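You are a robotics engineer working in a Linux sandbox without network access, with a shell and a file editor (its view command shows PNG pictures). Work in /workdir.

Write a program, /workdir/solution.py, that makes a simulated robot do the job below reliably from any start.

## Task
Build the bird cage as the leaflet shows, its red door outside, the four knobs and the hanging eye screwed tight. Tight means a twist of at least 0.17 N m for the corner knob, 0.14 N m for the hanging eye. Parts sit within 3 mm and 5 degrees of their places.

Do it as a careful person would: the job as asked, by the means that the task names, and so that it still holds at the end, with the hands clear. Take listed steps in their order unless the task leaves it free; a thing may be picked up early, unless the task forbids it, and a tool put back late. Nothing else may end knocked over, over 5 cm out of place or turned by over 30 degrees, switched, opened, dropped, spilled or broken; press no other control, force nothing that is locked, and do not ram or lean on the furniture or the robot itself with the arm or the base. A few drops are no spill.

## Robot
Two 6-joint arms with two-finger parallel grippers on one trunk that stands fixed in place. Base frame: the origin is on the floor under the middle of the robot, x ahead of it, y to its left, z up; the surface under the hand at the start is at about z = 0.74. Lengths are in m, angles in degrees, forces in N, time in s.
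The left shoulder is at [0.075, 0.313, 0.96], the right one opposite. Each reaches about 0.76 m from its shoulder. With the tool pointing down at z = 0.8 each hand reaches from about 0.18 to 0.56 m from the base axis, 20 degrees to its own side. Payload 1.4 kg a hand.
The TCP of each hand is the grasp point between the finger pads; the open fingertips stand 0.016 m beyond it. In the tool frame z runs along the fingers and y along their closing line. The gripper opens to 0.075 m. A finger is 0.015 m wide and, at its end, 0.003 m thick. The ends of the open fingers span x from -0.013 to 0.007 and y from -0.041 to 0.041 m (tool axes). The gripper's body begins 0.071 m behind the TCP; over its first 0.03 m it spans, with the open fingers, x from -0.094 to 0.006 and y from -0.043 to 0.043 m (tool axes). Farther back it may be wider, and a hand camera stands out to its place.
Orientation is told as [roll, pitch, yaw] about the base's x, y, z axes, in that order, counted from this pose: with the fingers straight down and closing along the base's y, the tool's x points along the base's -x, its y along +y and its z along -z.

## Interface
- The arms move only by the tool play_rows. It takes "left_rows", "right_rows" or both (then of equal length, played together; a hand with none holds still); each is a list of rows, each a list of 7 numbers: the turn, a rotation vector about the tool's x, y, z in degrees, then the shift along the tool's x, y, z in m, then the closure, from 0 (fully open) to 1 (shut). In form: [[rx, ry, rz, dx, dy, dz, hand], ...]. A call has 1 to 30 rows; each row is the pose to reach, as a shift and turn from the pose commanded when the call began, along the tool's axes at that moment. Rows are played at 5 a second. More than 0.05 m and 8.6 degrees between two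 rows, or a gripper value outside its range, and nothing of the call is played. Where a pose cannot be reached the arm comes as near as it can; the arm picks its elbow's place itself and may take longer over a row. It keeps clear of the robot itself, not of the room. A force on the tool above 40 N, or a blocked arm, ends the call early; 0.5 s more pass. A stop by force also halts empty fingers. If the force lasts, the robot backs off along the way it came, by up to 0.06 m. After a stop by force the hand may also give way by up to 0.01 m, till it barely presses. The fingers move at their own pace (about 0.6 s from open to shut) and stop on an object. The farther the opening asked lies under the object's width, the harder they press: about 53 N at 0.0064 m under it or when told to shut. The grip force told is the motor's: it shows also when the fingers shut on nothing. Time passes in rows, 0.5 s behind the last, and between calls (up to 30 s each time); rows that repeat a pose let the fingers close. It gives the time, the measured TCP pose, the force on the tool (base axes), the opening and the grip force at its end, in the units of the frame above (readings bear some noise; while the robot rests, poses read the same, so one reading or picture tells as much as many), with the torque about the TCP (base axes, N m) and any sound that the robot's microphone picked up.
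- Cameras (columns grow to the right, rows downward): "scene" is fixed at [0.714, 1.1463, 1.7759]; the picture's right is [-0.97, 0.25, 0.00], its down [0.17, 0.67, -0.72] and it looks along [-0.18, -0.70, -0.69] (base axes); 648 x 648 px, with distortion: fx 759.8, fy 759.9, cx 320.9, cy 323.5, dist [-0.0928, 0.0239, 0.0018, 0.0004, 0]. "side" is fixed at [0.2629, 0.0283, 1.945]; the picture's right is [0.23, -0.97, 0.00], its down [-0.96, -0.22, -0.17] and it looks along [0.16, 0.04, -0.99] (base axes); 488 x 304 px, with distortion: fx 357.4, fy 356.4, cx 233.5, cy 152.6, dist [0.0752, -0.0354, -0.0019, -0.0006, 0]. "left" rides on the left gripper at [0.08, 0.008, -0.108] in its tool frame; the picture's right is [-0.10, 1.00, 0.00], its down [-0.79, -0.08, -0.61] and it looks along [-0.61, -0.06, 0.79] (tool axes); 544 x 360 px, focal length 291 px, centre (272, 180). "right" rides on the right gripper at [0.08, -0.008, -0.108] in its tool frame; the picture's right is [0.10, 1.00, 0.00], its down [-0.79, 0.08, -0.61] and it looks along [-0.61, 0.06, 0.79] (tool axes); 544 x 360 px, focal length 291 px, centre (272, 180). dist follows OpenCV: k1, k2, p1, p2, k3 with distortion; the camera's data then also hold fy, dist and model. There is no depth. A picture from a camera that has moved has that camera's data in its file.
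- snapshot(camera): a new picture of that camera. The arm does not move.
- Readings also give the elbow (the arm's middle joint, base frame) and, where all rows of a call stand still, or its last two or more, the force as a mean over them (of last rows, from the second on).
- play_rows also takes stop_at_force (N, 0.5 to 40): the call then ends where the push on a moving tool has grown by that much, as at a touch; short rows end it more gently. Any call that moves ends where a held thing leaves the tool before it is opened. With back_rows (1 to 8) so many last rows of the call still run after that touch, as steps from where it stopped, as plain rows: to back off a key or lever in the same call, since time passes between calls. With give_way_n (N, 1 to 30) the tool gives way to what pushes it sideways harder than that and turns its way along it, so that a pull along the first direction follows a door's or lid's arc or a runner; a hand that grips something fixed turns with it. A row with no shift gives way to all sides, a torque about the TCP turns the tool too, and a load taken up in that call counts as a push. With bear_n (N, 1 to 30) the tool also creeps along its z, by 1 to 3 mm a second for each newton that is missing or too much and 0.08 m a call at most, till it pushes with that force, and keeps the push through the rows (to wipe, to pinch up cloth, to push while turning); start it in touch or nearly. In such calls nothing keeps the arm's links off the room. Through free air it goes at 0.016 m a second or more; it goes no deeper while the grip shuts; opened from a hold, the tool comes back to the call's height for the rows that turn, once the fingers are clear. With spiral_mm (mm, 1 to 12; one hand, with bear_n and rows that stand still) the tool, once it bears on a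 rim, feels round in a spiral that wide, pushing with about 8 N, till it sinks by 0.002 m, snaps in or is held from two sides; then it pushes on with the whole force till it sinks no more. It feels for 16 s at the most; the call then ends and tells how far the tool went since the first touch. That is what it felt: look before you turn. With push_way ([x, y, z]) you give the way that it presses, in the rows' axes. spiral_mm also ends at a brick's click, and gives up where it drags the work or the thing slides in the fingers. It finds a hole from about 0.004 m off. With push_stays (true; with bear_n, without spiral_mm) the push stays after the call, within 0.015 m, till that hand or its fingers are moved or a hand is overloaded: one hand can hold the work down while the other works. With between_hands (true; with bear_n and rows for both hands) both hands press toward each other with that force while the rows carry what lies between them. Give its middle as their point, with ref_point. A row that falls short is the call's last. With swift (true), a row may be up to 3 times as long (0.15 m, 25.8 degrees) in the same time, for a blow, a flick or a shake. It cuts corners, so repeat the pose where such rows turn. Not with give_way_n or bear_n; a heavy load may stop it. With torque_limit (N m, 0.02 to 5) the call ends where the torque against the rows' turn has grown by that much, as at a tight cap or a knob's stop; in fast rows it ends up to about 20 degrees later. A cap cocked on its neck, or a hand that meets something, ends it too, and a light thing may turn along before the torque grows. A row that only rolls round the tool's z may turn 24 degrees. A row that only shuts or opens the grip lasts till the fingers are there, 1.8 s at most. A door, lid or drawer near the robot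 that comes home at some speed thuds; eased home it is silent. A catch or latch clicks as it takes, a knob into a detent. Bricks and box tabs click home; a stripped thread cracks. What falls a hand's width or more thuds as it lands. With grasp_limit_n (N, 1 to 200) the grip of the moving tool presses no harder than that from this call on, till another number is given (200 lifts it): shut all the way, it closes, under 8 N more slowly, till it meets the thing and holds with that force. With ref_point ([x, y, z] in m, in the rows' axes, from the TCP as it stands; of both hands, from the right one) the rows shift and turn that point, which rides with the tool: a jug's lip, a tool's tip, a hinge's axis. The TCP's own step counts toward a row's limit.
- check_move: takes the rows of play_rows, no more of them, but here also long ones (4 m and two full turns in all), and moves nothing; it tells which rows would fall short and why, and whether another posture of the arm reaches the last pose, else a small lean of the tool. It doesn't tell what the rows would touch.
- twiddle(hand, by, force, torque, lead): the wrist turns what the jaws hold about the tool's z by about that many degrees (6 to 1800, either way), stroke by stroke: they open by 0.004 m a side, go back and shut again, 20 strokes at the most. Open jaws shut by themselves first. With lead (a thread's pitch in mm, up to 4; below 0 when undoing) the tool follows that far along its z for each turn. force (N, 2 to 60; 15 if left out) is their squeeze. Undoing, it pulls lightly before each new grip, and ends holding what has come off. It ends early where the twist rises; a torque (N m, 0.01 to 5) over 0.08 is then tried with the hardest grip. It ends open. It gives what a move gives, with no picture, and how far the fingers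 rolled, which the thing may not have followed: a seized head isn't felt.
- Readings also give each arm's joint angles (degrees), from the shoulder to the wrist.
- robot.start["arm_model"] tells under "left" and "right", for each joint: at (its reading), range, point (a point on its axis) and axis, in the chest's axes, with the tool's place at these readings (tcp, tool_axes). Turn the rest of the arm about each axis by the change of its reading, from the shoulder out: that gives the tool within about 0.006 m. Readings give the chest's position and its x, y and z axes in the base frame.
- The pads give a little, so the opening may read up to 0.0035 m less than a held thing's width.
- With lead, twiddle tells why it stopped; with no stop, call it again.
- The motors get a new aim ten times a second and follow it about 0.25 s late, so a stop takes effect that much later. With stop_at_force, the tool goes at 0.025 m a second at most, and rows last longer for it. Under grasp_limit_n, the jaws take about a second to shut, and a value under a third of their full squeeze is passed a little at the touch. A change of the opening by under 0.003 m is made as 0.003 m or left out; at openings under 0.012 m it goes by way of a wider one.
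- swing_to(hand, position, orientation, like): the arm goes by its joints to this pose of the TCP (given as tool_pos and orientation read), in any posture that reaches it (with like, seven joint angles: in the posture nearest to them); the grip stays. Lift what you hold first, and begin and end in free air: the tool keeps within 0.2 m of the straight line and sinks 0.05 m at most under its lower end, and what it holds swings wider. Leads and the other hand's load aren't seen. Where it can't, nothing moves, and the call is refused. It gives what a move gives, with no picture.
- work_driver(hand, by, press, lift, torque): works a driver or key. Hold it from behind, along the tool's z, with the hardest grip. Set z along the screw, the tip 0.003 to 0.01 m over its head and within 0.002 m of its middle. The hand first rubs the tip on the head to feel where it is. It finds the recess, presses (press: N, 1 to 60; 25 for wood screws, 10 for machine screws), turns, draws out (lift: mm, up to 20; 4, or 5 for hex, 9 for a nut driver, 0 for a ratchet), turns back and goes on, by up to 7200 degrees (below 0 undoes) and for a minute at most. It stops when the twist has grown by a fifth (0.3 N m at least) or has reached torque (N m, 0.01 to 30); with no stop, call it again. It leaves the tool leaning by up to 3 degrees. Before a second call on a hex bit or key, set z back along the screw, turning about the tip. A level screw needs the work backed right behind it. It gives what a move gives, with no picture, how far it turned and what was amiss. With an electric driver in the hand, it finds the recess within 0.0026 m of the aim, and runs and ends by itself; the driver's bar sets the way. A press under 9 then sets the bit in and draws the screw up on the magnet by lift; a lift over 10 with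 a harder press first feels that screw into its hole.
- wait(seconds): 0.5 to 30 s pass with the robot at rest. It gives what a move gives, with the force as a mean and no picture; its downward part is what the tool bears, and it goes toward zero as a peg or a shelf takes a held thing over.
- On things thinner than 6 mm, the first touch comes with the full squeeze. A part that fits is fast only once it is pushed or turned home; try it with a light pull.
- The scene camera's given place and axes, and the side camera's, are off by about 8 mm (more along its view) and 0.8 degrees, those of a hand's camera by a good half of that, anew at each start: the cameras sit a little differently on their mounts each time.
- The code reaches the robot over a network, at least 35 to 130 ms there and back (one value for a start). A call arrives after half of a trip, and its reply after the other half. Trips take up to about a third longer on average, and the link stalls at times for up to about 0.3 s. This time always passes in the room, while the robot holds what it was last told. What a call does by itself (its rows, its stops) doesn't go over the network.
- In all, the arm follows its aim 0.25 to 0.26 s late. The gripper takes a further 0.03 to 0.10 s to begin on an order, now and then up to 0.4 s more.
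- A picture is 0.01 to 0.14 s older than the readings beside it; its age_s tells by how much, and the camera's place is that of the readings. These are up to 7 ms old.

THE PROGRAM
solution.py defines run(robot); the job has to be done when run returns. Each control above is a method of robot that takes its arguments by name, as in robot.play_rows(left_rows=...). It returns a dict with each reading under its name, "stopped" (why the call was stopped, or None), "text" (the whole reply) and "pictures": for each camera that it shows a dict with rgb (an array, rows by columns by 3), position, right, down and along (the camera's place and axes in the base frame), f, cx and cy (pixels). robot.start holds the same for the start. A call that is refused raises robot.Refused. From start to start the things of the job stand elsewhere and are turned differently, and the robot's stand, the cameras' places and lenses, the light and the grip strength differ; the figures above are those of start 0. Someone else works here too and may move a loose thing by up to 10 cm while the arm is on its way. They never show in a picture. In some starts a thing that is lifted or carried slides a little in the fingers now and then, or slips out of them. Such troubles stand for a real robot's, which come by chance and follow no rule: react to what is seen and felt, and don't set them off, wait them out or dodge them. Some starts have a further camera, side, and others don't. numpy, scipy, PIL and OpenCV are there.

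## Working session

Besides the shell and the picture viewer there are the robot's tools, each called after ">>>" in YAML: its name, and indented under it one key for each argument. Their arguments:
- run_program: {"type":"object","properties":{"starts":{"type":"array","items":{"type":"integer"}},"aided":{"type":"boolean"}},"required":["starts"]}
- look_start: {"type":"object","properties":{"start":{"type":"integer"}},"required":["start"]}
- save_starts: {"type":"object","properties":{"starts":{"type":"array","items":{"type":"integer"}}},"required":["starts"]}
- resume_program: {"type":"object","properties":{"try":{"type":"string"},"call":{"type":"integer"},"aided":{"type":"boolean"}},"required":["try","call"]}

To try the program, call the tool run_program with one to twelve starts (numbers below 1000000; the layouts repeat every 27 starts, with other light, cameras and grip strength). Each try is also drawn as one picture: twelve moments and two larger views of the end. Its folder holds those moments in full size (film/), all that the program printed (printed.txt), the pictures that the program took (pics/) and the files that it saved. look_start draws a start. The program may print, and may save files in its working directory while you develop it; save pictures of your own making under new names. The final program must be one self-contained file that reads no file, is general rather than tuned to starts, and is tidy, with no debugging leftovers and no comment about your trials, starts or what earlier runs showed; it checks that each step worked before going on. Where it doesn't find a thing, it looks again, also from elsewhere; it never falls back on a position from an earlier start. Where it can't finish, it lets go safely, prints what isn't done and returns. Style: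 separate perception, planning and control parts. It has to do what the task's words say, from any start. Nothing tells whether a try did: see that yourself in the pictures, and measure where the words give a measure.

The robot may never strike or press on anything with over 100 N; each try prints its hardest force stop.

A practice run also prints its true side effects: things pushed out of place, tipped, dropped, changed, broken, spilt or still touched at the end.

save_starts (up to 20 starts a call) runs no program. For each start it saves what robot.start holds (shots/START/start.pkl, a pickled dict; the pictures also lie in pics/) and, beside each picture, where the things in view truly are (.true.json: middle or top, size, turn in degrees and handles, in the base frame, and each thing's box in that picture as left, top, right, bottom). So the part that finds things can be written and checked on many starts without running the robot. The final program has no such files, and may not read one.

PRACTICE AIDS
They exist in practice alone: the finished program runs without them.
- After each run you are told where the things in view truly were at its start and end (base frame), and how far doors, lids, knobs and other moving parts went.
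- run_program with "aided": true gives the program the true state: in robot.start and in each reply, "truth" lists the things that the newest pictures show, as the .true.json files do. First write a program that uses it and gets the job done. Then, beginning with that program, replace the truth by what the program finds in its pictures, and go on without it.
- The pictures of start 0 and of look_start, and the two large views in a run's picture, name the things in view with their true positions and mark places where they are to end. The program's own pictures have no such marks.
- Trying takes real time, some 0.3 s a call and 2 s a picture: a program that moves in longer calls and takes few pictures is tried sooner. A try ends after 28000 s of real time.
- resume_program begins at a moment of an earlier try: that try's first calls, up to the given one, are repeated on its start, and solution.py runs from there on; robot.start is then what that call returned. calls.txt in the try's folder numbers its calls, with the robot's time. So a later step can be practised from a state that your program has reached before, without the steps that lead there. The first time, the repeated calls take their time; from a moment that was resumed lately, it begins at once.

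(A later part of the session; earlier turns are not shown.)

```bash
cd /workdir; cat src/h_plan.py
```

```text
# ---------------------------------------------------------------------------- planning

SWEEP = np.array([0.45, 0.45, 0.35, 0.25, 0.2, 0.12])  # how far the hand goes per radian of each joint
MARGIN, STANDOFF, HEADROOM, FAR = 0.014, 0.05, 0.03, 0.05
NO_LOAD = np.zeros((0, 4))


class Trouble(Exception):
    """A step did not go as it should."""


def other(hand):
    return HANDS[hand == "left"]


def travel(a, b):
    return np.linalg.norm((a - b) * SWEEP, axis=-1)


def carried(kind, T):
    """The balls that enclose a part at the pose T."""
    return np.column_stack([apply(T, kind.balls[:, :3]), kind.balls[:, 3]])


def backed(tool, distance):
    return tool @ pose(-distance * EZ)


def line(start, end, count):
    """Poses that go evenly from one to another."""
    return np.array([nudge(start, gap(end, start) * share) for share in np.linspace(0, 1, count)])


class Space:
    """The solids, and the balls of an arm, that something has to keep clear of."""

    def __init__(self, placed, centres=np.zeros((0, 3)), radii=np.zeros(0)):
        self.placed, self.centres, self.radii = placed, centres, radii
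        corners = np.array([apply(T, (s.lo + s.hi + CORNERS * (s.hi - s.lo)) / 2) for s, T in placed]).reshape(-1, 8, 3)
        self.lo, self.hi, self.into = corners.min(1), corners.max(1), [inv(T) for _, T in placed]

    def gaps(self, centres, radii, far=FAR):
        """For each row of balls the least gap, as far as it is under the given distance."""
        points, radii = centres.reshape(-1, 3), np.tile(radii, len(centres))
        least, reach = np.full(len(points), far), radii[:, None] + far
        lo, hi = points - reach, points + reach
        for i in np.flatnonzero(((self.lo < hi.max(0)) & (self.hi > lo.min(0))).all(1)):
            near = np.flatnonzero(((lo < self.hi[i]) & (hi > self.lo[i])).all(1))
            if len(near):
                least[near] = np.minimum(least[near], self.placed[i][0].distance(apply(self.into[i], points[near])) - radii[near])
        if len(self.centres):
            near = np.flatnonzero(((lo < self.centres.max(0) + 0.05) & (hi > self.centres.min(0) - 0.05)).all(1))
            least[near] = np.minimum(least[near], (cdist(points[near], self.centres) - self.radii).min(1) - radii[near])
        return least.reshape(len(centres), -1).min(1)

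    def clearance(self, arm, q, opening, load=NO_LOAD, far=FAR, own=True):
        """For rows of joint angles, how far an arm and its load are from the rest and from each other."""
        centres, radii = arm.body(q, opening, load)
        links, hand = np.flatnonzero(arm.link < 3), np.r_[len(arm.link) - 9, len(radii) - len(load):len(radii):5]
        apart = np.linalg.norm(centres[:, links, None] - centres[:, None, hand], axis=3) - radii[links, None] - radii[hand]
        return np.minimum(self.gaps(centres, radii, far), apart.min((1, 2)) if own else far)


# A place for a part, how far above and beside it the part is free, and the pose that it topples into from there.
Site = collections.namedtuple("Site", "pose lift kind aside rest", defaults=(0.0, None))


class Planner:
    """Finds free paths, and chains of holds that take a part from where it is to where it should be."""

    def __init__(self, world):
        self.world, self.rng, self.surveyed, self.reserved = world, np.random.default_rng(2), False, []

    def space(self, without=(), arm=None, poses=None):
        """All that is known but some things, and with one of the arms, as it stands or at given joint angles."""
        placed = [(thing.kind.shape, thing.pose()) for thing in self.world.known() if thing not in without
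                  and (not isinstance(thing.parent, Tool) or thing.parent.hand == arm)]
        placed.append((STAND, np.eye(4)))
        if self.world.things["table"].known:
            placed.append((SURROUNDS, self.world.things["table"].pose()))
        if not self.surveyed:
            placed.append((UNSEEN, np.eye(4)))
        if arm is None:
            return Space(placed)
        tool = self.world.tools[arm]
        centres, radii = tool.arm.body(tool.joints() if poses is None else poses, tool.opening)
        return Space(placed, centres.reshape(-1, 3), np.tile(radii * 1.15, len(centres)))

    def load(self, hand):
        thing = self.world.held(hand)
        return carried(thing.kind, thing.local) if thing else NO_LOAD

    def effort(self, hand, q):
        """A cost that grows toward the joints' limits and is infinite beyond them."""
        room = joint_room(q - self.world.tools[hand].errors[0]) / DEG
        stretch = np.maximum(q[..., 1] - 25 * DEG, 0) / (50 * DEG)
        return np.where(room > 3, 1.5 * np.exp(-(np.maximum(room, 3) - 3) / 5) + stretch, np.inf)

    def path(self, hand, goal):
        """Joint angles between which the arm can go straight to get to the goal, or None."""
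        tool, space, load = self.world.tools[hand], self.space(arm=other(hand)), self.load(hand)
        ends = np.array([tool.joints(), goal])
        tight = space.clearance(tool.arm, ends, tool.opening, load)
        margin = wanted = MARGIN + (0.012 if len(load) > 100 else 0)

        def free(a, b):
            q = np.linspace(a, b, int(travel(a, b) / 0.012) + 2)
            need = np.minimum(wanted, (tight - 0.002 + 0.2 * travel(q[:, None], ends)).min(1))
            return all((space.clearance(tool.arm, q[k::4], tool.opening, load, wanted + MM) >= need[k::4]).all()
                       for k in (2, 0, 1, 3) if k < len(q))

        if free(*ends):
            return ends
        for count, wanted in ((60, margin), (250, margin), (250, 0.7 * margin), (700, 0.5 * margin)):
            nodes = np.vstack([ends, self.waypoints(hand, ends, count)])
            fine = np.concatenate([space.clearance(tool.arm, part, tool.opening, load) for part in np.array_split(nodes, 12)])
            nodes = nodes[(fine > np.minimum(wanted, tight.max())) | (np.arange(len(nodes)) < 2)]
            costs, sound = travel(nodes[:, None], nodes) + 0.03, set()
            for _ in range(count * 2):
                way = shortest(costs, 0, 1)
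                if way is None:
                    break
                legs = sorted(zip(way, way[1:]), key=lambda leg: min(leg) > 1)
                bad = next((leg for leg in legs if leg not in sound and not (free(*nodes[list(leg)]) and not sound.add(leg))), None)
                if bad is None:
                    return nodes[way]
                costs[bad] = costs[bad[::-1]] = np.inf
        return None

    def waypoints(self, hand, ends, count):
        """Joint angles to try a path through: above and round its ends, and scattered between them."""
        arm = self.world.tools[hand].arm
        steps = [(0, 0, z) for z in (0.03, 0.06, 0.1, 0.15, 0.2)] + [(-0.05, 0, 0.02), (0, 0.06, 0.02), (0, -0.06, 0.02)]
        near = [shifted(T, step) for T in arm.forward(ends) for step in steps]
        near += [backed(T, distance) for T in arm.forward(ends) for distance in (0.04, 0.09)]
        between = ends[0] + (ends[1] - ends[0]) * self.rng.choice((0, 0.2, 0.4, 0.6, 0.8, 1), (count, 1))
        between += self.rng.uniform(0.1, 1, (count, 1)) * (self.rng.normal(size=(count, 6)) * (15, 12, 14, 16, 14, 18)
                                                           + (0, -16, 2, -14, 0, 0)) * DEG
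        nodes = np.vstack([arm.inverse(np.array(near)), between])
        return nodes[np.isfinite(self.effort(hand, nodes))]

    def site(self, thing, T, least=0.03, aside=0.0):
        """A site at the pose T, with the lift that frees the part from what stands round it."""
        balls, lifts = carried(thing.kind, T), np.arange(least, 0.24, 0.01)
        gaps = self.space([thing]).gaps(balls[:, :3] + aside + lifts[:, None, None] * EZ, balls[:, 3], 0.018)
        return Site(T, lifts[np.argmax(gaps - 0.12 * lifts)], "seat", aside)

    def reach(self, hand, grasps, sites):
        """The cost of each grasp at each site, as far as the joints and the table allow it."""
        arm = self.world.tools[hand].arm
        tools = np.array([site.pose for site in sites]) @ np.array([grasp.tool for grasp in grasps])[:, None]
        lifts = np.broadcast_to([site.lift for site in sites], tools.shape[:2])
        balls = np.vstack([arm.balls[arm.link == 6], arm.finger[:2]])
        lowest = (tools[..., 2, :3] @ balls[:, :3].T - balls[:, 3]).min(-1) + tools[..., 2, 3]
        cost = np.where(lowest > TABLE_Z, 0.0, np.inf)
        for back, up in ((0, 0), (0, 1), (STANDOFF, 0)):
            open_ = np.isfinite(cost)
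            poses = backed(tools[open_], back)
            poses[:, 2, 3] += up * lifts[open_]
            cost[open_] = np.maximum(cost[open_], self.effort(hand, arm.inverse(poses)))
        return cost

    def access(self, space, hold, site):
        """A cost for the tightness of going to a grasp at a site and lifting from it; infinite where it touches."""
        arm, grasp = self.world.tools[hold.hand].arm, hold.grasp
        tool = site.pose @ grasp.tool
        near = space.clearance(arm, arm.inverse(line(tool, backed(tool, STANDOFF), 4)), grasp.opening, far=0.015).min()
        if near > 0.002 and site.lift:
            q = arm.inverse(line(tool, shifted(tool, site.lift * EZ), int(site.lift / 0.025) + 2)[1:])
            near = min(near, space.clearance(arm, q, grasp.width, far=0.015).min())
        return 1.5 * math.exp(-(near - 0.002) / 0.004) if near > 0.002 else math.inf

    def passing(self, space, giver, taker, site):
        """Whether one hand can take a part from the other at a site."""
        for mover, still in ((taker, giver), (giver, taker)):
            arm = self.world.tools[still.hand].arm
            centres, radii = arm.body(arm.inverse(site.pose @ still.grasp.tool), still.grasp.width)
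            if self.access(Space(space.placed, centres[0], radii * 1.1 + 0.002), mover, site) == math.inf:
                return False
        return True

    def choices(self, thing, sites):
        """All holds that reach one of the sites, with their costs there."""
        holds, costs = [], []
        for hand in HANDS:
            cost = self.reach(hand, thing.kind.grasps, sites) + np.array([grasp.cost for grasp in thing.kind.grasps])[:, None]
            chosen = np.flatnonzero(np.isfinite(cost).any(1))
            holds += [Hold(hand, thing.kind.grasps[i]) for i in chosen]
            costs.append(cost[chosen])
        return holds, np.vstack(costs)

    def table(self, holds, sites):
        """The cost of each hold at each site."""
        cost = np.empty((len(holds), len(sites)))
        for hand in {hold.hand for hold in holds} if sites else ():
            rows = [i for i, hold in enumerate(holds) if hold.hand == hand]
            cost[rows] = self.reach(hand, [holds[i].grasp for i in rows], sites)
        return cost

    def route(self, thing, goals, liking=0.0):
        """The cost of a way for a thing to one of the goal sites, and its legs: each a hold and the site it leads to."""
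        space, start = self.space([thing]), self.site(thing, thing.pose())
        access = functools.cache(lambda hold, k: self.access(space, hold, goals[k] if k >= 0 else start) if k >= 0 or not held else 0)
        held = isinstance(thing.parent, Tool)
        firsts, first_costs = ([self.world.hold(thing)], np.zeros((1, 1))) if held else self.choices(thing, [start])

        totals, best = first_costs + self.table(firsts, goals) + liking, (math.inf, None)
        for i, k in zip(*np.unravel_index(np.argsort(totals, axis=None), totals.shape)):
            if totals[i, k] >= best[0] - 0.2 or access.cache_info().currsize > 900:
                break
            if access(firsts[i], -1) < math.inf:
                best = min(best, (totals[i, k] + access(firsts[i], -1) + access(firsts[i], k), [(firsts[i], goals[k])]),
                           key=lambda option: option[0])
        if best[0] < 6:
            return best
        lasts = self.choices(thing, goals)[0]
        last_costs = self.table(lasts, goals) + liking + np.array([hold.grasp.cost for hold in lasts]).reshape(-1, 1)
        entries = self.usable(firsts, first_costs, lambda hold, k: access(hold, -1))
        exits = self.usable(lasts, last_costs, access)
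        return min(best, self.relay(thing, space, entries, exits, goals), key=lambda option: option[0])

    def usable(self, holds, costs, access):
        """A varied choice of the holds that are free at a site: for each its cost and that site's number."""
        found, tries = {}, collections.Counter()
        order = np.argsort(costs + self.rng.uniform(0, 2.5, costs.shape), axis=None)
        for i, k in zip(*np.unravel_index(order[:np.isfinite(costs).sum()], costs.shape)):
            hold = holds[i]
            if hold not in found and tries[hold.hand] < 400:
                tries[hold.hand] += 1
                if access(hold, k) < math.inf:
                    found[hold] = (costs[i, k] + access(hold, k), k)
                    tries[hold.hand] += 6
        return found

    def relay(self, thing, space, entries, exits, goals):
        """The cheapest chain of holds from an entry to an exit, changing on the table or between the hands."""
        if not entries or not exits:
            return math.inf, None
        grasps = thing.kind.grasps
        spare = [Hold(hand, grasps[i]) for hand in HANDS for i in self.rng.permutation(len(grasps))[:90]]
        holds = list(dict.fromkeys([*entries, *exits, *spare]))
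        rests, airs = self.resting_sites(thing), self.air_sites(thing, space) if thing.kind.radius < 0.15 else []
        drops = [self.leaning(thing, site) for site in rests]
        at_drop, at_rest, in_air = self.table(holds, drops), self.table(holds, rests), self.table(holds, airs)
        apart, n = self.hands_apart(holds), len(holds)
        own = np.array([hold.grasp.cost for hold in holds])
        costs = np.full((n + 2, n + 2), np.inf)
        costs[n, :n] = [entries.get(hold, (np.inf,))[0] + 0.01 for hold in holds]
        costs[:n, n + 1] = [exits.get(hold, (np.inf,))[0] - hold.grasp.cost + 0.01 for hold in holds]
        free = functools.cache(lambda i, k, letting_go: self.access(space, holds[i], (drops if letting_go else rests)[k]) < 1.2)
        by_table = soft_least(at_drop, at_rest) + 3
        by_air = soft_least(in_air, in_air) + apart + (8 if thing.kind.swings else 3.5)
        for _ in range(300):
            costs[:n, :n] = np.minimum(by_table, by_air) + own
            way, legs = shortest(costs, n, n + 1), []
            if way is None:
                break
            for i, j in zip(way[1:-2], way[2:-1]):
                links, both, sites = ((by_table, at_drop[i] + at_rest[j], drops) if by_table[i, j] < by_air[i, j]
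                                      else (by_air, in_air[i] + in_air[j], airs))
                site = next((sites[k] for k in np.argsort(both)[:min(6, np.isfinite(both).sum())] if (
                    free(i, k, True) and free(j, k, False) if sites is drops else self.passing(space, holds[i], holds[j], sites[k]))), None)
                if site is None:
                    links[i, j] = np.inf
                    costs[n, i] += 0.1
                    costs[j, n + 1] += 0.1
                    break
                legs.append((holds[i], site))
            else:
                last = holds[way[-2]]
                return costs[way[:-1], way[1:]].sum(), legs + [(last, goals[exits[last][1]])]
        return math.inf, None

    def hands_apart(self, holds):
        """For each pair of holds a cost for the nearness of the hands; infinite for the same hand or where they meet."""
        arm = self.world.tools["left"].arm
        shapes = [np.vstack([arm.balls[arm.link == 6], arm.fingers(hold.grasp.opening)[::2]]) for hold in holds]
        centres = np.array([apply(hold.grasp.tool, balls[:, :3]) for hold, balls in zip(holds, shapes)])
        radii, left = shapes[0][:, 3], np.array([hold.hand == "left" for hold in holds])
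        cost = np.full((len(holds), len(holds)), np.inf)
        for i in np.flatnonzero(left) if not left.all() else ():
            gaps = (cdist(centres[~left].reshape(-1, 3), centres[i]) - radii).min(1).reshape(-1, len(radii)) - radii
            cost[i, ~left] = cost[~left, i] = np.where(gaps.min(1) > 0.005, 3 * np.exp(-gaps.min(1) / 0.008), np.inf)
        return cost

    def resting_sites(self, thing, count=400):
        """Free places on the table where the thing can be set down."""
        kind, table = thing.kind, self.world.things["table"]
        if not kind.stands:
            return []
        space = Space(self.space([thing, table]).placed + (self.reserved if kind is not KINDS["base"] else []))
        places = self.rng.uniform((0.28, -0.5, -math.pi), (0.64, 0.62, math.pi), (3000, 3))
        poses = np.array([flat_pose(*place) @ kind.stands[self.rng.integers(len(kind.stands))] for place in places])
        balls = kind.balls[np.linspace(0, len(kind.balls) - 1, 40).astype(int)]
        centres = balls[:, :3] @ poses[:, :3, :3].transpose(0, 2, 1) + poses[:, None, :3, 3]
        inside = (np.abs(apply(inv(table.pose()), centres)) < table.kind.shape.hi - 0.025)[..., :2].all((1, 2))
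        centres[..., 2] = np.maximum(centres[..., 2], TABLE_Z + 0.012)
        clear = space.gaps(centres[inside], balls[:, 3] * 0, 0.031) > 0.03
        return [Site(T, 0.04, "table") for T in poses[inside][clear][:count]]

    def leaning(self, thing, site):
        """For a round part that is to stand at a site, a site where it is let go on its rim and topples upright."""
        if not thing.kind.swings or tilt_of(site.pose) > 0.1:
            return site
        way, lean = rot_z(self.rng.uniform(0, 2 * math.pi)) @ EX, self.rng.choice((0, 12, 20, 20, 26)) * DEG
        rim = site.pose[:3, 3] + thing.kind.shape.half[0, 0] * way
        return site._replace(pose=turned(site.pose, rot(lean * np.cross(EZ, way)), rim), rest=site.pose)

    def in_reach(self, thing, T, caged=True):
        """Whether a hand gets at a thing at the pose T, now or when the cage stands in its place."""
        site = Site(T, 0.04, "table")
        space = Space(self.space([thing, self.world.things["base"]]).placed + self.reserved) if caged else self.space([thing])
        holds, costs = self.choices(thing, [site])
        order = np.argsort(costs[:, 0] + self.rng.uniform(0, 2.5, len(holds)))
        return any(self.access(space, holds[i], site) < 1.1 for i in order[:500])

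    def air_sites(self, thing, space, count=700):
        """Free places in the air, between the arms, for a handover."""
        kind, sites = thing.kind, []
        upright = Rotation.from_rotvec(self.rng.normal(size=(count // 2, 3)) * 0.3) * Rotation.from_euler(
            "z", self.rng.uniform(0, 2 * math.pi, count // 2))
        for R in np.concatenate([upright.as_matrix(), Rotation.random(count, self.rng).as_matrix()]):
            middle = self.rng.uniform((0.33, -0.12, 0.88), (0.55, 0.12, 1.15))
            if space.gaps(middle[None, None], np.array([kind.radius]))[0] > 0.03:
                sites.append(Site(pose(middle - R @ kind.middle, R), 0.0, "air"))
        return sites

    def strokes(self, thing, T):
        """The best hold for screwing a part that sits at the pose T, the turn about its axis to begin at, and the turn to make."""
        space, options, step = self.space([thing]), [], 10 * DEG
        sites = [Site(T @ pose(R=rot_z(-k * step)), 0.0, "seat") for k in range(36)]
        grasps = [grasp for grasp in thing.kind.grasps if grasp.hold is thing.kind.pinches[0] and grasp.tool[2, 2] < -0.2
                  and grasp.tool[:3, 1] @ grasp.across > 0 and grasp.opening == grasp.width + grasp.hold[5][0]]
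        for hand in HANDS:
            arm = self.world.tools[hand].arm
            for grasp, costs in zip(grasps, self.reach(hand, grasps, sites)):
                near = np.flatnonzero(costs < 2)
                if len(near):
                    gaps = space.clearance(arm, arm.inverse(np.array([sites[k].pose @ grasp.tool for k in near])), grasp.opening)
                    costs[near] += np.where(gaps > 0.002, np.exp(-gaps / 0.002), np.inf)
                for first, count in itertools.product(range(36), thing.kind.swings):
                    worst = costs[(first + np.arange(count // 10 + 1)) % 36].max()
                    if worst < 2:
                        options.append((worst + 200 / count + grasp.tool[2, 2], Hold(hand, grasp), -first * step, count * DEG))
        if not options:
            raise Trouble(f"no hand can turn the {thing.name}")
        return min(options, key=lambda option: option[0])[1:]

    def views(self, hand, target, distances, space, count=1500, wanted=80):
        """Joint angles, the nearest first, at which a hand's camera has a free sight of a point."""
        tool, mount = self.world.tools[hand], self.world.cameras[hand].local
        heading, dip, roll, distance = self.rng.uniform((-2.6, 0.15, -1.0, distances[0]), (2.6, 1.5, 1.0, distances[1]), (count, 4)).T
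        R = turns(2, heading - math.pi / 2) @ turns(0, -math.pi / 2 - dip) @ turns(2, roll)
        cameras = np.tile(np.eye(4), (count, 1, 1))
        cameras[:, :3, :3], cameras[:, :3, 3] = R @ rot_x(-15 * DEG), target - R[:, :, 2] * distance[:, None]
        q = tool.arm.inverse(cameras @ inv(mount))
        cost = self.effort(hand, q) * 0.3 + np.nan_to_num(travel(q, tool.joints()))
        order, free = np.argsort(cost)[:np.isfinite(cost).sum()], []
        for first in range(0, len(order), 100):
            part = order[first:first + 100]
            free += list(part[space.clearance(tool.arm, q[part], tool.opening, self.load(hand)) > 0.02])
            if len(free) > wanted:
                break
        return q[free], cameras[free]


def soft_least(first, second):
    """For each pair of a row from one table and a row from another, about the least sum of their costs in one column."""
    odds = np.exp(-3 * first).astype(np.float32) @ np.exp(-3 * second).astype(np.float32).T
    with np.errstate(divide="ignore"):
        return np.maximum(-np.log(odds).astype(float) / 3 + 1, 0)


def shortest(costs, start, end):
    """The nodes on the cheapest way through a table of costs, or None."""
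    distances, before = csgraph.dijkstra(np.where(np.isfinite(costs), costs, 0), indices=start, return_predecessors=True)
    way = [end]
    while np.isfinite(distances[end]) and way[0] != start:
        way.insert(0, before[way[0]])
    return way if np.isfinite(distances[end]) else None
```

```bash
cd /workdir; cat src/i_ctrl.py src/j_job.py
```

```text
# ---------------------------------------------------------------------------- control

FRICTION_LAG = np.array([0.22, 0.5, 0.4, 0.25, 0.33, 0.28]) * DEG
SCREW_GRIP = 28


def eased(count):
    """Shares of a way for so many rows, starting and ending slowly."""
    share = np.arange(1, count + 1) / count
    return share * share * (3 - 2 * share)


class Rig:
    """Drives the robot's arms to true joint angles, and keeps the world's tools up to date."""

    def __init__(self, robot, world):
        self.robot, self.world = robot, world
        self.nominal = {hand: Kinematics(hand) for hand in HANDS}
        self.aim, self.anchored, self.heading = {}, {}, {hand: np.zeros(6) for hand in HANDS}
        self.closure = {hand: 1 - robot.start[f"{hand}_opening"] / FULL_OPENING for hand in HANDS}
        self.asked = {hand: FULL_OPENING for hand in HANDS}
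        self.note(robot.start)

    def note(self, reply, moved=None, way=()):
        self.reply = {name: value for name, value in reply.items() if name != "pictures"}
        for hand, tool in self.world.tools.items():
            R = Rotation.from_euler("xyz", reply[f"{hand}_orientation"], degrees=True).as_matrix() @ TOOL_DOWN
            reading = self.nominal[hand].inverse(pose(reply[f"{hand}_tool_pos"], R))
            if np.isnan(reading).any():
                reading = np.delete(reply[f"{hand}_joint angles"], 2) * DEG
            tool.read(reading, reply[f"{hand}_opening"], way if hand == moved else ())

    def snapshot(self, camera):
        return self.world.take(camera, self.robot.snapshot(camera=camera)["pictures"][camera])

    def anchor(self, hand):
        """Makes the pose that is commanded a known one: that at which the hand stands."""
        self.aim[hand], self.anchored[hand] = self.world.tools[hand].reading, True
        T = self.nominal[hand].forward(self.aim[hand])
        angles = Rotation.from_matrix(T[:3, :3] @ TOOL_DOWN).as_euler("xyz", degrees=True)
        try:
            self.note(self.robot.swing_to(hand=hand, position=T[:3, 3].tolist(), orientation=angles.tolist()))
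        except self.robot.Refused:
            pass

    def send(self, hand, aims, way=(), **options):
        """Plays one call of rows through joint readings; tells why it was stopped, if it was."""
        steps = inv(self.nominal[hand].forward(self.aim[hand])) @ self.nominal[hand].forward(np.array(aims))
        rows = [[*(rotvec(step[:3, :3]) / DEG).tolist(), *step[:3, 3].tolist(), float(self.closure[hand])] for step in steps]
        reply = self.robot.play_rows(**{f"{hand}_rows": rows}, **options)
        self.note(reply, hand, way)
        astray = reply["stopped"] or any("out of reach" in name for name in reply)
        self.aim[hand] = self.world.tools[hand].reading if astray else aims[-1]
        self.anchored[hand] &= not astray
        return reply["stopped"]

    def follow(self, hand, q, trim=0.0, **options):
        """Goes through rows of true joint angles, leading each joint by its friction's lag."""
        tool = self.world.tools[hand]
        if np.isnan(q).any():
            raise Trouble(f"the {hand} arm cannot reach")
        headings, lashes = [self.heading[hand]], [tool.lash]
        for step in np.diff(np.vstack([tool.joints(), q]), axis=0):
            headings.append(np.clip(headings[-1] + step / (0.2 * DEG), -1, 1))
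            lashes.append(np.clip(lashes[-1] + step / (0.3 * DEG), -1, 1))
        readings = tool.readings_at(q, np.array(lashes[1:]))
        aims = np.clip(readings + FRICTION_LAG * headings[1:] + trim, LIMITS[:, 0] + 0.2 * DEG, LIMITS[:, 1] - 0.2 * DEG)
        for first in range(0, len(q), 30):
            stopped = self.send(hand, aims[first:first + 30], readings[first:first + 30], **options)
            if stopped:
                self.heading[hand] = np.zeros(6)
                return stopped
        self.heading[hand] = headings[-1]
        lag(hand, aims, tool.reading, headings, tool, self.world.held(hand))
        return None

    def rows(self, hand, corners, pace):
        """Joint angles for rows along straight legs in joint space, at about pace metres a row."""
        arm, rows = self.world.tools[hand].arm, []
        for a, b in zip(corners, corners[1:]):
            poses = arm.forward(np.linspace(a, b, 9))
            steps = np.array([gap(U, T) for T, U in zip(poses, poses[1:])])
            length = 8 * max(np.linalg.norm(steps[:, :3], axis=1).max(), 0.3 * np.linalg.norm(steps[:, 3:], axis=1).max())
            rows.append(a + (b - a) * eased(int(1.5 * length / pace) + 2)[:, None])
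        return np.vstack(rows)

    def line(self, hand, start, end, pace):
        """Joint angles for rows along a straight line of the tool."""
        step = gap(end, start)
        length = max(np.linalg.norm(step[:3]), 0.3 * np.linalg.norm(step[3:]))
        poses = [nudge(start, step * share) for share in eased(int(1.5 * length / pace) + 3)]
        return self.world.tools[hand].arm.inverse(np.array(poses))

    def move(self, hand, q, trim=0.0):
        stopped = self.follow(hand, q, trim)
        if stopped:
            raise Trouble(f"the {hand} arm was stopped: {stopped}")

    def travel(self, hand, corners):
        """Goes along a path through free air."""
        tool = self.world.tools[hand]
        if not self.anchored[hand] or np.abs(self.aim[hand] - tool.reading).max() > 2 * DEG and not self.world.held(hand):
            log("ANCHOR", hand, (self.aim[hand] - tool.reading) / DEG)
            self.anchor(hand)
        self.move(hand, self.rows(hand, corners, 0.036))

    def glide(self, hand, end, pace=0.012, trim=0.0):
        """Moves the tool straight to a pose."""
        self.move(hand, self.line(hand, self.world.tools[hand].pose(), end, pace), trim)

    def swoop(self, hand, top, hover, end, trim):
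        """Comes straight from one pose through a second to a third, each joint moving, so that its lag repeats."""
        arm = self.world.tools[hand].arm
        q, stroke = self.line(hand, top, end, 0.006), arm.inverse(hover) - arm.inverse(top)
        way = np.where(stroke > -0.3 * DEG, 1, -1)
        share = np.linalg.norm(arm.forward(q)[:, :3, 3] - top[:3, 3], axis=1) / np.linalg.norm(gap(hover, top)[:3])
        q -= np.outer(np.maximum(1 - share / 0.8, 0), way * np.maximum(2.2 * FRICTION_LAG + 0.2 * DEG - way * stroke, 0))
        back = self.line(hand, self.world.tools[hand].pose(), arm.forward(q[0]), 0.014)
        self.move(hand, np.vstack([back, q[:1], q]), trim)

    def miss(self, hand, T):
        """By how much the joints fall short of those for the pose T."""
        tool = self.world.tools[hand]
        return tool.arm.inverse(T) - tool.joints()

    def open(self, hand, opening):
        self.closure[hand], self.asked[hand] = float(np.clip(1 - opening / FULL_OPENING, 0, 1)), opening
        if abs(self.world.tools[hand].opening - opening) > 0.001:
            self.send(hand, [self.aim[hand]] * 2, grasp_limit_n=200)

    def shut(self, hand, force):
        """Shuts the fingers, and gives the opening at which they stop."""
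        self.closure[hand] = 1.0
        self.send(hand, [self.aim[hand]] * 3, grasp_limit_n=200 if force > 50 else force)
        return self.world.tools[hand].opening


# ---------------------------------------------------------------------------- control: finding and handling the parts

def home(arm):
    return arm.inverse(pose((0.29, 0.06 + 0.33 * arm.side, 1.11), tool_axes(45 * DEG, -15 * DEG * arm.side)))


class Worker:
    """Looks at, picks up, passes on and sets down the parts."""

    def __init__(self, robot):
        self.world = World()
        self.rig, self.planner, self.finder = Rig(robot, self.world), Planner(self.world), Finder(self.world)
        self.things, self.tools = self.world.things, self.world.tools
        self.fixed = [name for name in robot.start["pictures"] if name not in HANDS]

    def look(self, camera, only=None):
        picture = self.rig.snapshot(camera)
        picture.supports = self.world.observe(picture, only)
        return picture

    def go(self, hand, goal):
        """Moves an arm to joint angles by a free path, sending the other arm home if it is in the way."""
        tool, idle = self.tools[hand], other(hand)
        blocked = self.planner.space(arm=idle).clearance(tool.arm, goal, tool.opening, self.planner.load(hand))[0] < 0.002
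        corners = None if blocked else self.planner.path(hand, goal)
        if corners is None and travel(self.tools[idle].joints(), home(self.tools[idle].arm)) > 0.02:
            away = self.planner.path(idle, home(self.tools[idle].arm))
            if away is not None:
                self.rig.travel(idle, away)
        corners = self.planner.path(hand, goal) if corners is None else corners
        if corners is None:
            raise Trouble(f"the {hand} arm finds no free path")
        self.rig.travel(hand, corners)

    def go_home(self, hand):
        if travel(self.tools[hand].joints(), home(self.tools[hand].arm)) > 0.02:
            self.go(hand, home(self.tools[hand].arm))

    def make_room(self, hand, poses, opening):
        """Sends the other arm home if it is near where this one has to go."""
        tool, idle = self.tools[hand], self.tools[other(hand)]
        centres, radii = idle.arm.body(idle.joints(), idle.opening, self.planner.load(idle.hand))
        if Space([], centres[0], radii).clearance(tool.arm, tool.arm.inverse(np.array(poses)), opening, self.planner.load(hand),
                                                  own=False).min() < 0.03:
            self.go_home(idle.hand)

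    def peer(self, hand, point, distances, without=()):
        """Takes a hand's picture of a point from a free view, if it has one."""
        space, sight = self.planner.space(arm=other(hand)), self.planner.space(without, other(hand))
        for q, camera in itertools.islice(zip(*self.planner.views(hand, point, distances, space)), 80):
            ray = np.linspace(camera[:3, 3], point + 0.04 * unit(camera[:3, 3] - point), 30)
            if camera[2, 2] < -0.6 and sight.gaps(ray[None], np.zeros(30))[0] > 0.012:
                self.go(hand, q)
                return self.look(hand)
        return None

    def tour(self):
        """Has the hands take pictures of the whole table."""
        pictures, table = [], self.things["table"].pose()
        for hand, spots in (("left", ((-170, 430), (0, 300), (-120, 50))), ("right", ((-150, -420), (0, -250), (-120, 0)))):
            for x, y in spots:
                pictures.append(self.peer(hand, apply(table, (x * MM, y * MM, 0.05)), (0.28, 0.4), self.world.known()))
            self.go_home(hand)
        return list(filter(None, pictures))

    def survey(self, start):
        """Finds the furniture and the parts, and learns on them how the arms and the cameras are off."""
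        for hand in HANDS:
            self.world.sight_fingers(hand, start["pictures"][hand])
            self.rig.anchor(hand)
        for hand in HANDS:
            self.go_home(hand)
        pictures = [self.rig.snapshot(name) for name in self.fixed]
        rack, table = self.things["rack"], self.things["table"]
        if self.finder.find([rack], pictures, 2.0, looks=FULL_RACK):
            raise Trouble("the rack is not to be seen")
        for name, local in SLOTS.items():
            self.things[name].reset(rack, local, spread((0.5, 0.5, 0.1), (0.3, 0.3, 0.5 if "perch" not in name else 5)))
            self.things[name].known = True
        table.reset(rack, slot(5.5, -264, 0), spread((6, 6, 0.1), (0.02, 0.02, 0.2)))
        table.known = True
        for picture in pictures:
            self.world.observe(picture)
        big = [self.things[name] for name in ("leaflet", "base", "roof", "tray")]
        lost = self.finder.find(big, pictures, 3.0)
        for picture in pictures:
            self.world.observe(picture, big)
        self.planner.surveyed = not lost
        pictures += self.tour()
        lost = self.finder.find(lost, pictures, 3.0)
        self.planner.surveyed = not lost
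        self.finder.find([thing for thing in self.things.values() if not thing.known], pictures, 2.0)

    def confirm(self, hand, thing):
        """Looks at a thing, which someone may have moved, and gives it up as lost if it is not about there."""
        if thing.parent is self.world.room:
            thing.loosen(spread((2.5, 2.5, 0), (0, 0, 1.5)), thing.kind.middle)
        if self.look(hand).supports.get(thing, 1) < SUPPORTED and thing.parent is self.world.room:
            self.lose(thing)
            raise Trouble(f"the {thing.name} is not where it was")

    def lose(self, thing):
        thing.attach(self.world.room)
        thing.known = False

    def seek(self, thing):
        """Searches for a thing that has been moved or has fallen, round its last place and then all over the table."""
        last, near, pictures = thing.pose(), thing.middle() * (1, 1, 0) + TABLE_Z * EZ, []
        hands, looks = HANDS if near[1] > 0 else HANDS[::-1], self.world.assembly(thing)
        for hand, within in zip(hands, (0.15, 0.3)):
            pictures += filter(None, [self.peer(hand, near, (0.28, 0.4), self.world.known())])
            pictures += [self.look(name) for name in self.fixed]
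            if not self.finder.find([thing], pictures, 2.0, near=near, within=within, looks=looks):
                break
            self.go_home(hand)
        else:
            if self.finder.find([thing], self.tour() + [self.look(name) for name in self.fixed], 1.5, looks=looks):
                raise Trouble(f"the {thing.name} is not to be seen")
        if thing.name == "base":
            thing.local = thing.kind.nearest_twin(thing.local, last)
        log("found", thing.name, thing.middle() * 1000, near * 1000, round(tilt_of(thing.pose()) / DEG))

    def withdraw(self, hand):
        """Takes a hand out of a tight place: up with what it holds, else back along its fingers."""
        tool, thing = self.tools[hand], self.world.held(hand)
        if thing and tool.opening < thing.grasp.width - 0.0045:
            self.lose(thing)
        elif thing:
            self.rig.glide(hand, shifted(tool.pose(), self.planner.site(thing, thing.pose(), 0.0).lift * EZ))
        if not self.world.held(hand) and self.planner.space().clearance(tool.arm, tool.joints(), tool.opening)[0] < MARGIN:
            self.rig.open(hand, max(tool.opening, self.rig.asked[hand]))
            self.rig.glide(hand, backed(tool.pose(), 0.04))

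    def persist(self, step, thing, *args, tries=7):
        """Carries out a step with a thing, starting it afresh after each trouble."""
        for tries_left in reversed(range(tries)):
            try:
                for lost in (self.things["base"], thing):
                    if not lost.known:
                        self.seek(lost)
                step(thing, *args)
                checkpoint(self, thing.name)
                return
            except Trouble as trouble:
                log("TROUBLE", trouble)
                for hand in HANDS:
                    with contextlib.suppress(Trouble):
                        self.withdraw(hand)
                if not tries_left:
                    raise

    def approach(self, thing, hand, place, opening):
        """Takes the open fingers by sight to a tool pose, which is a function of what is seen of a thing."""
        trim = np.zeros(6)
        if not isinstance(thing.parent, Tool):
            self.make_room(hand, [backed(place(), STANDOFF), place(), shifted(place(), 0.1 * EZ)], opening)
        self.rig.open(hand, opening)
        self.go(hand, self.tools[hand].arm.inverse(backed(place(), STANDOFF)))
        for back in (0.024, 0):
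            self.confirm(hand, thing)
            self.rig.glide(hand, backed(place(), back), trim=trim)
            trim += 0.7 * self.rig.miss(hand, backed(place(), back))

    def pick(self, thing, hold):
        """Goes to a thing and shuts a hand on it."""
        hand, grasp = hold
        self.approach(thing, hand, lambda: thing.pose() @ grasp.tool, grasp.opening)
        at = mm(gap(inv(grasp.tool) @ inv(thing.pose()) @ self.tools[hand].pose(), np.eye(4)))
        opening = self.rig.shut(hand, grasp.force)
        log("at", at, round((opening - grasp.width) * 1000, 1))
        if not -0.0045 < opening - grasp.width < 0.003:
            self.rig.open(hand, grasp.opening)
            if not isinstance(thing.parent, Tool):
                self.lose(thing)
            raise Trouble(f"the {hand} hand missed the {thing.name}")
        self.world.grip(thing, hold)

    def regard(self, camera, thing):
        """Looks at a held thing, and seeks it more widely if it does not show where it is thought to be."""
        picture = self.look(camera)
        if picture.supports.get(thing, 1) < SUPPORTED:
            thing.parent.strain(0.7 * DEG)
            thing.loosen(spread((3, 0.5, 3), 3), thing.grasp.centre)
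            picture.supports |= self.world.observe(picture, [thing])
        log("   ", camera, round(picture.supports.get(thing, -1), 2), tru(self, thing))
        return picture.supports

    def check_hold(self, thing):
        """Looks how a thing now sits in the fingers."""
        hand = thing.parent.hand
        if self.tools[hand].opening < thing.grasp.width - 0.0045:
            raise Trouble(f"the {thing.name} slipped out")
        before = thing.local
        thing.loosen(spread((0.7, 0.1, 0.7), (0.3, 1.5, 0.3) if thing.grasp.flat else 1.5), thing.grasp.centre)
        self.regard(hand, thing)
        log("hold", mm(gap(thing.local, before)))

    def let_go(self, hand, opening):
        self.rig.open(hand, opening)
        self.tools[hand].strain(0.2 * DEG)
        self.rig.glide(hand, backed(self.tools[hand].pose(), STANDOFF), 0.02)

    def carry(self, thing, T):
        """Takes a held thing to a pose by a free path."""
        tool = thing.parent
        self.go(tool.hand, tool.arm.inverse(T @ inv(thing.local)))
        self.check_hold(thing)

    def set_down(self, thing, site):
        """Lowers a held thing onto the table or the rack and leaves it there."""
        hand, rough = thing.parent.hand, 1 if site.kind == "table" else 15
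        self.rig.glide(hand, shifted(site.pose, -0.0015 * EZ) @ inv(thing.local))
        thing.attach(self.world.room)
        if site.rest is None:
            thing.loosen(spread((1.5, 1.5, 3), 3), thing.grasp.centre)
            self.world.expect(thing, self.world.room, site.pose, spread((50, 50, 0.1 * rough), (0.07 * rough, 0.07 * rough, 30)))
        else:
            thing.reset(self.world.room, site.rest, spread((3, 3, 0.1), (0.1, 0.1, 8)))
        self.let_go(hand, thing.grasp.opening)
        self.confirm(hand, thing)

    def bring(self, thing, goals, liking=0.0):
        """Brings a thing to one of the goal sites, or over it if it is a seat, changing the hold as needed; gives that site."""
        cost, legs = self.planner.route(thing, goals, liking)
        log("route", thing.name, round(cost, 1), show(legs))
        if legs is None:
            raise Trouble(f"no way to bring the {thing.name} to its place")
        for hold, site in legs:
            if not isinstance(thing.parent, Tool):
                lift = self.planner.site(thing, thing.pose()).lift
                self.pick(thing, hold)
                self.rig.glide(hold.hand, shifted(self.tools[hold.hand].pose(), lift * EZ))
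                self.check_hold(thing)
            elif thing.parent.hand != hold.hand:
                giver, opening = thing.parent.hand, thing.grasp.opening
                self.pick(thing, hold)
                self.let_go(giver, opening)
                self.go_home(giver)
            self.carry(thing, shifted(site.pose, site.lift * EZ + site.aside))
            if site.kind in ("table", "rack"):
                self.set_down(thing, site)
        return site
```

```bash
cd /workdir; cat src/k_fit.py src/l_job.py; cat dev/fake.py
```

```text
# ---------------------------------------------------------------------------- control: putting in and screwing on

class Fitter(Worker):
    """Puts the parts into their seats, and screws them tight."""

    def jostle(self):
        """Allows for the cage's having been pushed a little."""
        self.things["base"].loosen(spread((0.4, 0.4, 0), (0, 0, 0.25)))

    def mind_cage(self, supports):
        """Gives the cage up as lost if a picture that should show it does not."""
        base = self.things["base"]
        seen = [supports[one] for one in self.world.family(base) if one in supports and one.kind.radius > 0.06]
        if seen and max(seen) < 1.3 * SUPPORTED and np.mean(seen) < SUPPORTED:
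            self.lose(base)
            raise Trouble("the cage is not where it was")

    def watch(self, thing, target, poses):
        """Sends the free hand to where its camera best shows a held thing and what it goes into."""
        hand, idle = thing.parent.hand, other(thing.parent.hand)
        space = self.planner.space(arm=hand, poses=self.tools[hand].arm.inverse(np.array(poses)))
        q, cameras = self.planner.views(idle, thing.pose()[:3, 3], (0.12, 0.26 + thing.kind.radius), space, 6000, 200)
        chosen = self.world.rng.permutation(len(q))[:30]
        doubts = [self.world.foresee(idle, q[i], cameras[i], thing, self.world.family(target)) for i in chosen]
        log("views", len(q), np.sort(doubts)[:5] * 1000)
        for i in chosen[np.argsort(doubts)[:3]]:
            corners = self.planner.path(idle, q[i])
            if corners is not None:
                self.rig.travel(idle, corners)
                return

    def locate(self, thing, target, poses):
        """Looks from side to side until it is known well enough where a held part is over its target."""
        hand = thing.parent.hand
        for _ in range(3):
            self.watch(thing, target, poses)
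            self.mind_cage(self.regard(other(hand), thing))
            self.regard(hand, thing)
            log("  doubt", round(self.world.doubt(thing, target) * 1000, 2))
            if self.world.doubt(thing, target) < 0.0007:
                break

    def insert(self, thing, target, seat, way):
        """Lowers a held part into a seat on a target, and leaves it there."""
        tool, hand, mouth = thing.parent, thing.parent.hand, way.mouth
        trim = np.zeros(6)

        def goal(height, share=0.0):
            return target.pose() @ pose(height * EZ + share * way.aside) @ seat @ inv(thing.local)

        def offset():
            return gap(inv(target.pose()) @ thing.pose(), seat)

        def height():
            tool.strain(0.3 * DEG)
            self.jostle()
            thing.loosen(spread((0.5, 0.1, 0.5), 1), thing.grasp.centre)
            for camera in (other(hand), hand):
                self.regard(camera, thing)
            log("  seen", mm(offset()))
            return offset()[2]

        for attempt in range(9):
            hover = goal(mouth + (0.005 if attempt else 0.009), 0.3)
            self.rig.swoop(hand, goal(mouth + HEADROOM, 0.6), hover, hover, trim)
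            trim += self.rig.miss(hand, hover) / (1.3 + attempt / 2)
            log("hover", mm(offset()))
            if attempt % 3 == 0:
                self.locate(thing, target, [goal(z) for z in np.linspace(way.thread, mouth + HEADROOM, 5)])
            else:
                self.regard(other(hand), thing)
            log("  seen", mm(offset()))
            self.rig.swoop(hand, goal(mouth + HEADROOM, 0.3), goal(mouth + 0.005), goal(mouth - 0.006), trim)
            log("down", mm(offset()))
            if height() < max(mouth - 0.003, (mouth + way.thread) / 2):
                break
            tool.strain(0.3 * DEG)
        else:
            raise Trouble(f"the {thing.name} does not go in")
        for beyond in (0.002, 0.006, 0.012):
            self.rig.glide(hand, goal(way.thread - beyond), 0.008, trim)
            log("bottom", mm(offset()), self.rig.reply[f"{hand}_contact_force"])
            if height() < way.thread + 0.0025:
                break
        thing.attach(target)
        thing.loosen(spread((1, 1, 2), 1.5))
        self.let_go(hand, thing.grasp.opening)
        self.jostle()
        for camera in (other(hand), hand):
            self.look(camera)
        log("  left", mm(offset()), tru(self, thing))

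    def seated(self, thing, target, seats, way):
        """Whether a part that no hand holds is down in one of the seats."""
        local = inv(target.pose()) @ thing.pose()
        return not isinstance(thing.parent, Tool) and any(
            np.linalg.norm(local[:2, 3] - seat[:2, 3]) < 0.004 and local[2, 3] - seat[2, 3] < way.thread + 0.0035
            and tilt_of(local) < (12 if way.thread else 4) * DEG for seat in seats)

    def fit(self, thing, target, seats, way, liking=None):
        """Takes a part to one of the given seats on a target and puts it in."""
        if not self.seated(thing, target, seats, way):
            turns_ = [pose(R=rot_z(k * 15 * DEG)) for k in range(24)] if way.thread else thing.kind.twins[::len(thing.kind.twins) // 8 or 1]
            choices = [seat @ turn for seat in seats for turn in turns_]
            goals = [self.planner.site(thing, target.pose() @ pose(way.thread * EZ) @ seat, way.mouth - way.thread + HEADROOM,
                                       target.pose()[:3, :3] @ way.aside) for seat in choices]
            site = self.bring(thing, goals, np.repeat(liking, len(turns_)) if liking else 0.0)
            checkpoint(self, "over")
            self.insert(thing, target, next(seat for seat, goal in zip(choices, goals) if goal is site), way)
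            if not self.seated(thing, target, seats, way):
                raise Trouble(f"the {thing.name} is not down in its seat")
        thing.attach(target)

    def tighten(self, thing, seat, twist):
        """Screws a part that sits on its thread down to its seat, stroke by stroke, until it takes more than a given twist."""
        base, ring = self.things["base"], thing.kind is KINDS["eye"]
        (hand, grasp), start, swing = self.planner.strokes(thing, base.pose() @ seat)
        log("strokes", hand, round(tilt_of(grasp.tool @ pose(R=TOOL_DOWN)) / DEG), start / DEG, swing / DEG)
        tool, end, trim = self.tools[hand], start - swing, np.zeros(6)

        def place(angle):
            local = pose((*(thing.local[:2, 3] + seat[:2, 3]) / 2, max(thing.local[2, 3], seat[2, 3])), rot_z(angle))
            return base.pose() @ local @ grasp.tool

        def grip_angle():
            """The angle farthest from the stroke's end at which the pads meet the part squarely."""
            return start - (start - yaw_of(thing.local) + 12 * DEG) % (math.pi / 2) + 12 * DEG if ring else start

        def sweep(a, b, step, **options):
            angles = a + (b - a) * eased(int(1.5 * abs(b - a) / step) + 2)
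            return self.rig.follow(hand, tool.arm.inverse(np.array([place(angle) for angle in angles])), trim, **options)

        def reached():
            return yaw_of(inv(base.pose()) @ tool.pose() @ inv(grasp.tool))

        def torque():
            return self.rig.reply[f"{hand}_wrist_torque"][2]

        self.approach(thing, hand, lambda: place(grip_angle()), grasp.opening)
        turned_, idle, firm = 0.0, [0.07], 0
        for stroke in range(int(10 * 2 * math.pi / swing)):
            angle = first = grip_angle()
            opening = self.rig.shut(hand, SCREW_GRIP)
            if min(abs(opening - hold[2]) for hold in thing.kind.pinches[:2]) > 0.005:
                self.let_go(hand, grasp.opening)
                raise Trouble(f"the {hand} hand missed the {thing.name}")
            if not firm:
                stopped = sweep(first, end, (5 if ring else 8) * DEG, torque_limit=twist)
                angle = first + wrap(reached() - first + swing / 2) - swing / 2
                firm = int(bool(stopped) or torque() > np.median(idle) + 0.8 * twist)
                idle += [] if firm else [torque()]
            readings = []
            while firm and angle > end + 2 * DEG and sum(reading > np.median(idle) + 1.45 * twist for reading in readings) < 2:
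                sweep(angle, angle - 3 * DEG, 3 * DEG)
                angle -= 3 * DEG
                readings.append(torque())
            tight = sum(reading > np.median(idle) + 1.45 * twist for reading in readings) >= 2
            firm = firm and max(readings, default=1) > np.median(idle) + 0.7 * twist
            turned_ += first - angle
            log(" stroke", stroke, round(opening * 1000, 1), round(turned_ / DEG), round(torque(), 2), np.array(readings), mm(gap(tool.pose(), place(angle))),
                self.rig.reply[f"{hand}_contact_force"])
            self.rig.open(hand, grasp.opening)
            thing.local = shifted(thing.local @ pose(R=rot_z(angle - first)), -PITCH * (first - angle) / (2 * math.pi) * EZ)
            thing.loosen(spread((0.1, 0.1, 0.3), (0.3, 0.3, 6)))
            if tight:
                break
            self.rig.move(hand, tool.arm.inverse(np.array([place(a) for a in np.linspace(
                angle, grip_angle(), int(abs(grip_angle() - angle) / (7 * DEG)) + 3)[1:]])), trim)
            trim += 0.3 * self.rig.miss(hand, place(grip_angle()))
            if ring or stroke % 4 == 1:
                self.jostle()
                self.look(hand)
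                log("     ", mm(gap(thing.local, seat)))
        self.let_go(hand, grasp.opening)
        self.jostle()
        thing.loosen(spread((0.3, 0.3, 1.5), 1))
        self.look(hand)
        log("  screwed", mm(gap(thing.local, seat)))
        if not tight or thing.local[2, 3] - seat[2, 3] > 0.0035:
            raise Trouble(f"the {thing.name} does not come tight on its seat")


# ---------------------------------------------------------------------------- the job

class Builder(Fitter):
    """Builds the cage in the order of the leaflet."""

    def put_aside(self, thing):
        """Sets a thing down nearby where the cage leaves it in reach, on its foot if it has one."""
        sites = self.planner.resting_sites(thing)
        sites.sort(key=lambda site: np.linalg.norm(site.pose[:2, 3] - thing.middle()[:2]) + 0.5 * abs(site.pose[0, 3] - 0.38))
        sites = list(itertools.islice((site for site in sites[:90] if self.planner.in_reach(thing, site.pose)), 30)) * 4
        if not sites:
            raise Trouble(f"there is no room for the {thing.name}")
        self.bring(thing, [self.planner.leaning(thing, site) for site in sites], np.array([2 * tilt_of(site.pose) for site in sites]))

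    def loose_parts(self):
        return [thing for thing in self.world.known() if thing.parent is self.world.room and thing.kind.pinches and thing.name != "base"]

    def in_the_way(self, spot):
        space = Space([(CAGE, spot)])
        return [thing for thing in self.loose_parts()
                if space.gaps(carried(thing.kind, thing.pose())[None, :, :3], thing.kind.balls[:, 3])[0] < 0.012]

    def clear_site(self):
        """Chooses a place for the cage that both arms reach, and takes away what lies there or would be shut in by it."""
        x = max(0.40, self.things["table"].pose()[0, 3] - 0.27)
        most = min(self.things["rack"].pose()[1, 3] - 0.265, 0.03)
        spot = min((flat_pose(x, y, CAGE_YAW) for y in np.linspace(min(most, -0.01), most, 5)),
                   key=lambda T: sum(0.5 + 10 * thing.kind.radius for thing in self.in_the_way(T)) + 20 * abs(T[1, 3]))
        self.planner.reserved = [(CAGE, spot)]
        shut_in = [thing for thing in self.loose_parts() if not self.planner.in_reach(thing, thing.pose())
                   and self.planner.in_reach(thing, thing.pose(), caged=False)]
        log("site", spot[:2, 3], [t.name for t in self.in_the_way(spot)], [t.name for t in shut_in])
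        for thing in sorted(dict.fromkeys(shut_in + self.in_the_way(spot)), key=lambda thing: thing.kind.radius):
            with contextlib.suppress(Trouble):
                self.persist(self.put_aside, thing, tries=3)
        for thing in self.in_the_way(spot):
            self.persist(self.put_aside, thing)
        return spot

    def place_base(self, base, spot):
        self.bring(base, [Site(spot @ twin, 0.045, "table") for twin in base.kind.twins])
        base.local = base.kind.nearest_twin(base.local, spot)
        miss = gap(base.pose(), spot)
        log("base", mm(miss))
        if np.linalg.norm(miss[:2]) > 0.025 or abs(miss[5]) > 10 * DEG:
            raise Trouble("the base has not come to its place")

    def empty_seats(self, thing):
        """The seats for a part's kind that no other part has taken, the farthest from the left arm first."""
        base, kind = self.things["base"], thing.name.split()[0]
        taken = [one.local[:2, 3] for one in self.world.all(kind) if one.parent is base and one is not thing]
        seats = [seat for seat in SEATS[kind] if all(np.linalg.norm(seat[:2, 3] - place) > 0.02 for place in taken)]
        return sorted(seats, key=lambda seat: -np.linalg.norm((base.pose() @ seat)[:2, 3] - (0.06, 0.3)))

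    def build_in(self, thing):
        """Fits a part to an empty seat of its kind."""
        kind, seats = thing.name.split()[0], self.empty_seats(thing)
        self.fit(thing, self.things["doorway" if kind == "door" else "base"], seats, WAYS[kind],
                 [(0.5 if kind == "knob" else 3) * rank for rank in range(len(seats))])

    def screw_on(self, thing):
        self.build_in(thing)
        seat = min(self.empty_seats(thing), key=lambda seat: np.linalg.norm(seat[:3, 3] - thing.local[:3, 3]))
        self.tighten(thing, seat, TWISTS[thing.name.split()[0]])

    def park(self, doorway):
        """Lays the doorway on the short panels' empty holders, where it no longer hides the long panel."""
        self.bring(doorway, [Site(self.things["rack"].pose() @ local, 0.03, "rack") for local in SHELF])

    def steps(self):
        """The steps after the base, in their order."""
        every, knobs = self.world.all, sorted(self.world.all("knob"), key=lambda knob: -abs(knob.middle()[1]))
        return ([(self.build_in, thing) for kind in ("tray", "cup", "perch", "post", "short") for thing in every(kind)]
                + [(self.park, self.things["doorway"])]
                + [(self.build_in, self.things[name]) for name in ("long", "doorway", "door", "roof")]
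                + [(self.screw_on, thing) for thing in knobs + every("eye")])

    def build(self, start):
        self.survey(start)
        checkpoint(self, "survey")
        self.persist(self.place_base, self.things["base"], self.clear_site())
        for step, thing in self.steps():
            self.persist(step, thing)
        for hand in HANDS:
            self.go_home(hand)


def run(robot):
    Builder(robot).build(robot.start)
"""plans the whole job offline from survey checkpoints: fake.py run ..."""
from env import *
OUT=[]
cage.checkpoint=lambda *a:0; cage.mm=mm; cage.show=show
def lg(*a):
    if a[0] in('site','TROUBLE'): OUT.append(' '.join(map(str,a)))
cage.log=lg
class Fake(Builder):
    def bring(s,thing,goals,liking=0.0):
        t=time.time(); c,legs=s.planner.route(thing,goals,liking)
        if legs is None: raise Trouble('no route '+thing.name)
        if len(legs)>1 or c>s.thr or goals[0].kind=='table' and c>3.5: OUT.append(f"{thing.name} {c:.1f} {show(legs)}")
        site=legs[-1][1]; thing.reset(s.world.room,site.pose if site.rest is None else site.rest,ON_TABLE); return site
    def insert(s,thing,target,seat,way): thing.reset(target,pose(way.thread*EZ)@seat,ON_TABLE)
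    def withdraw(s,h): pass
    def seek(s,t): raise Trouble('unknown '+t.name)
    def tighten(s,thing,seat,twist):
        h,a,sw=s.planner.strokes(thing,s.things['base'].pose()@seat); s.sw.append(f"{h.hand[0]}{sw/DEG:.0f}"); thing.local=seat
for run in sys.argv[1:]:
    d=glob.glob(f'/workdir/runs/{run}*')[0]; f=min((f for f in glob.glob(d+'/ck/[0-9]*.pkl')),key=lambda f:int(f.split('/')[-1][:-4]))
    w=undump(f); w.__class__=Fake; w.sw=[]; w.thr=7; OUT.clear(); t0=time.time(); w.planner.reserved=[]
    try:
        spot=w.clear_site(); w.persist(w.place_base,w.things['base'],spot,tries=2)
        for step,thing in w.steps():
            try: w.persist(step,thing,tries=2)
            except Trouble: OUT.append('FAIL '+thing.name); thing.known=False
    except Trouble as t: OUT.append(f'FAIL {t}')
    print(d.split('/')[-1],f'{time.time()-t0:.0f}s',' '.join(w.sw),'|',' ; '.join(OUT).replace('>seat','').replace("'",''),flush=True)
```

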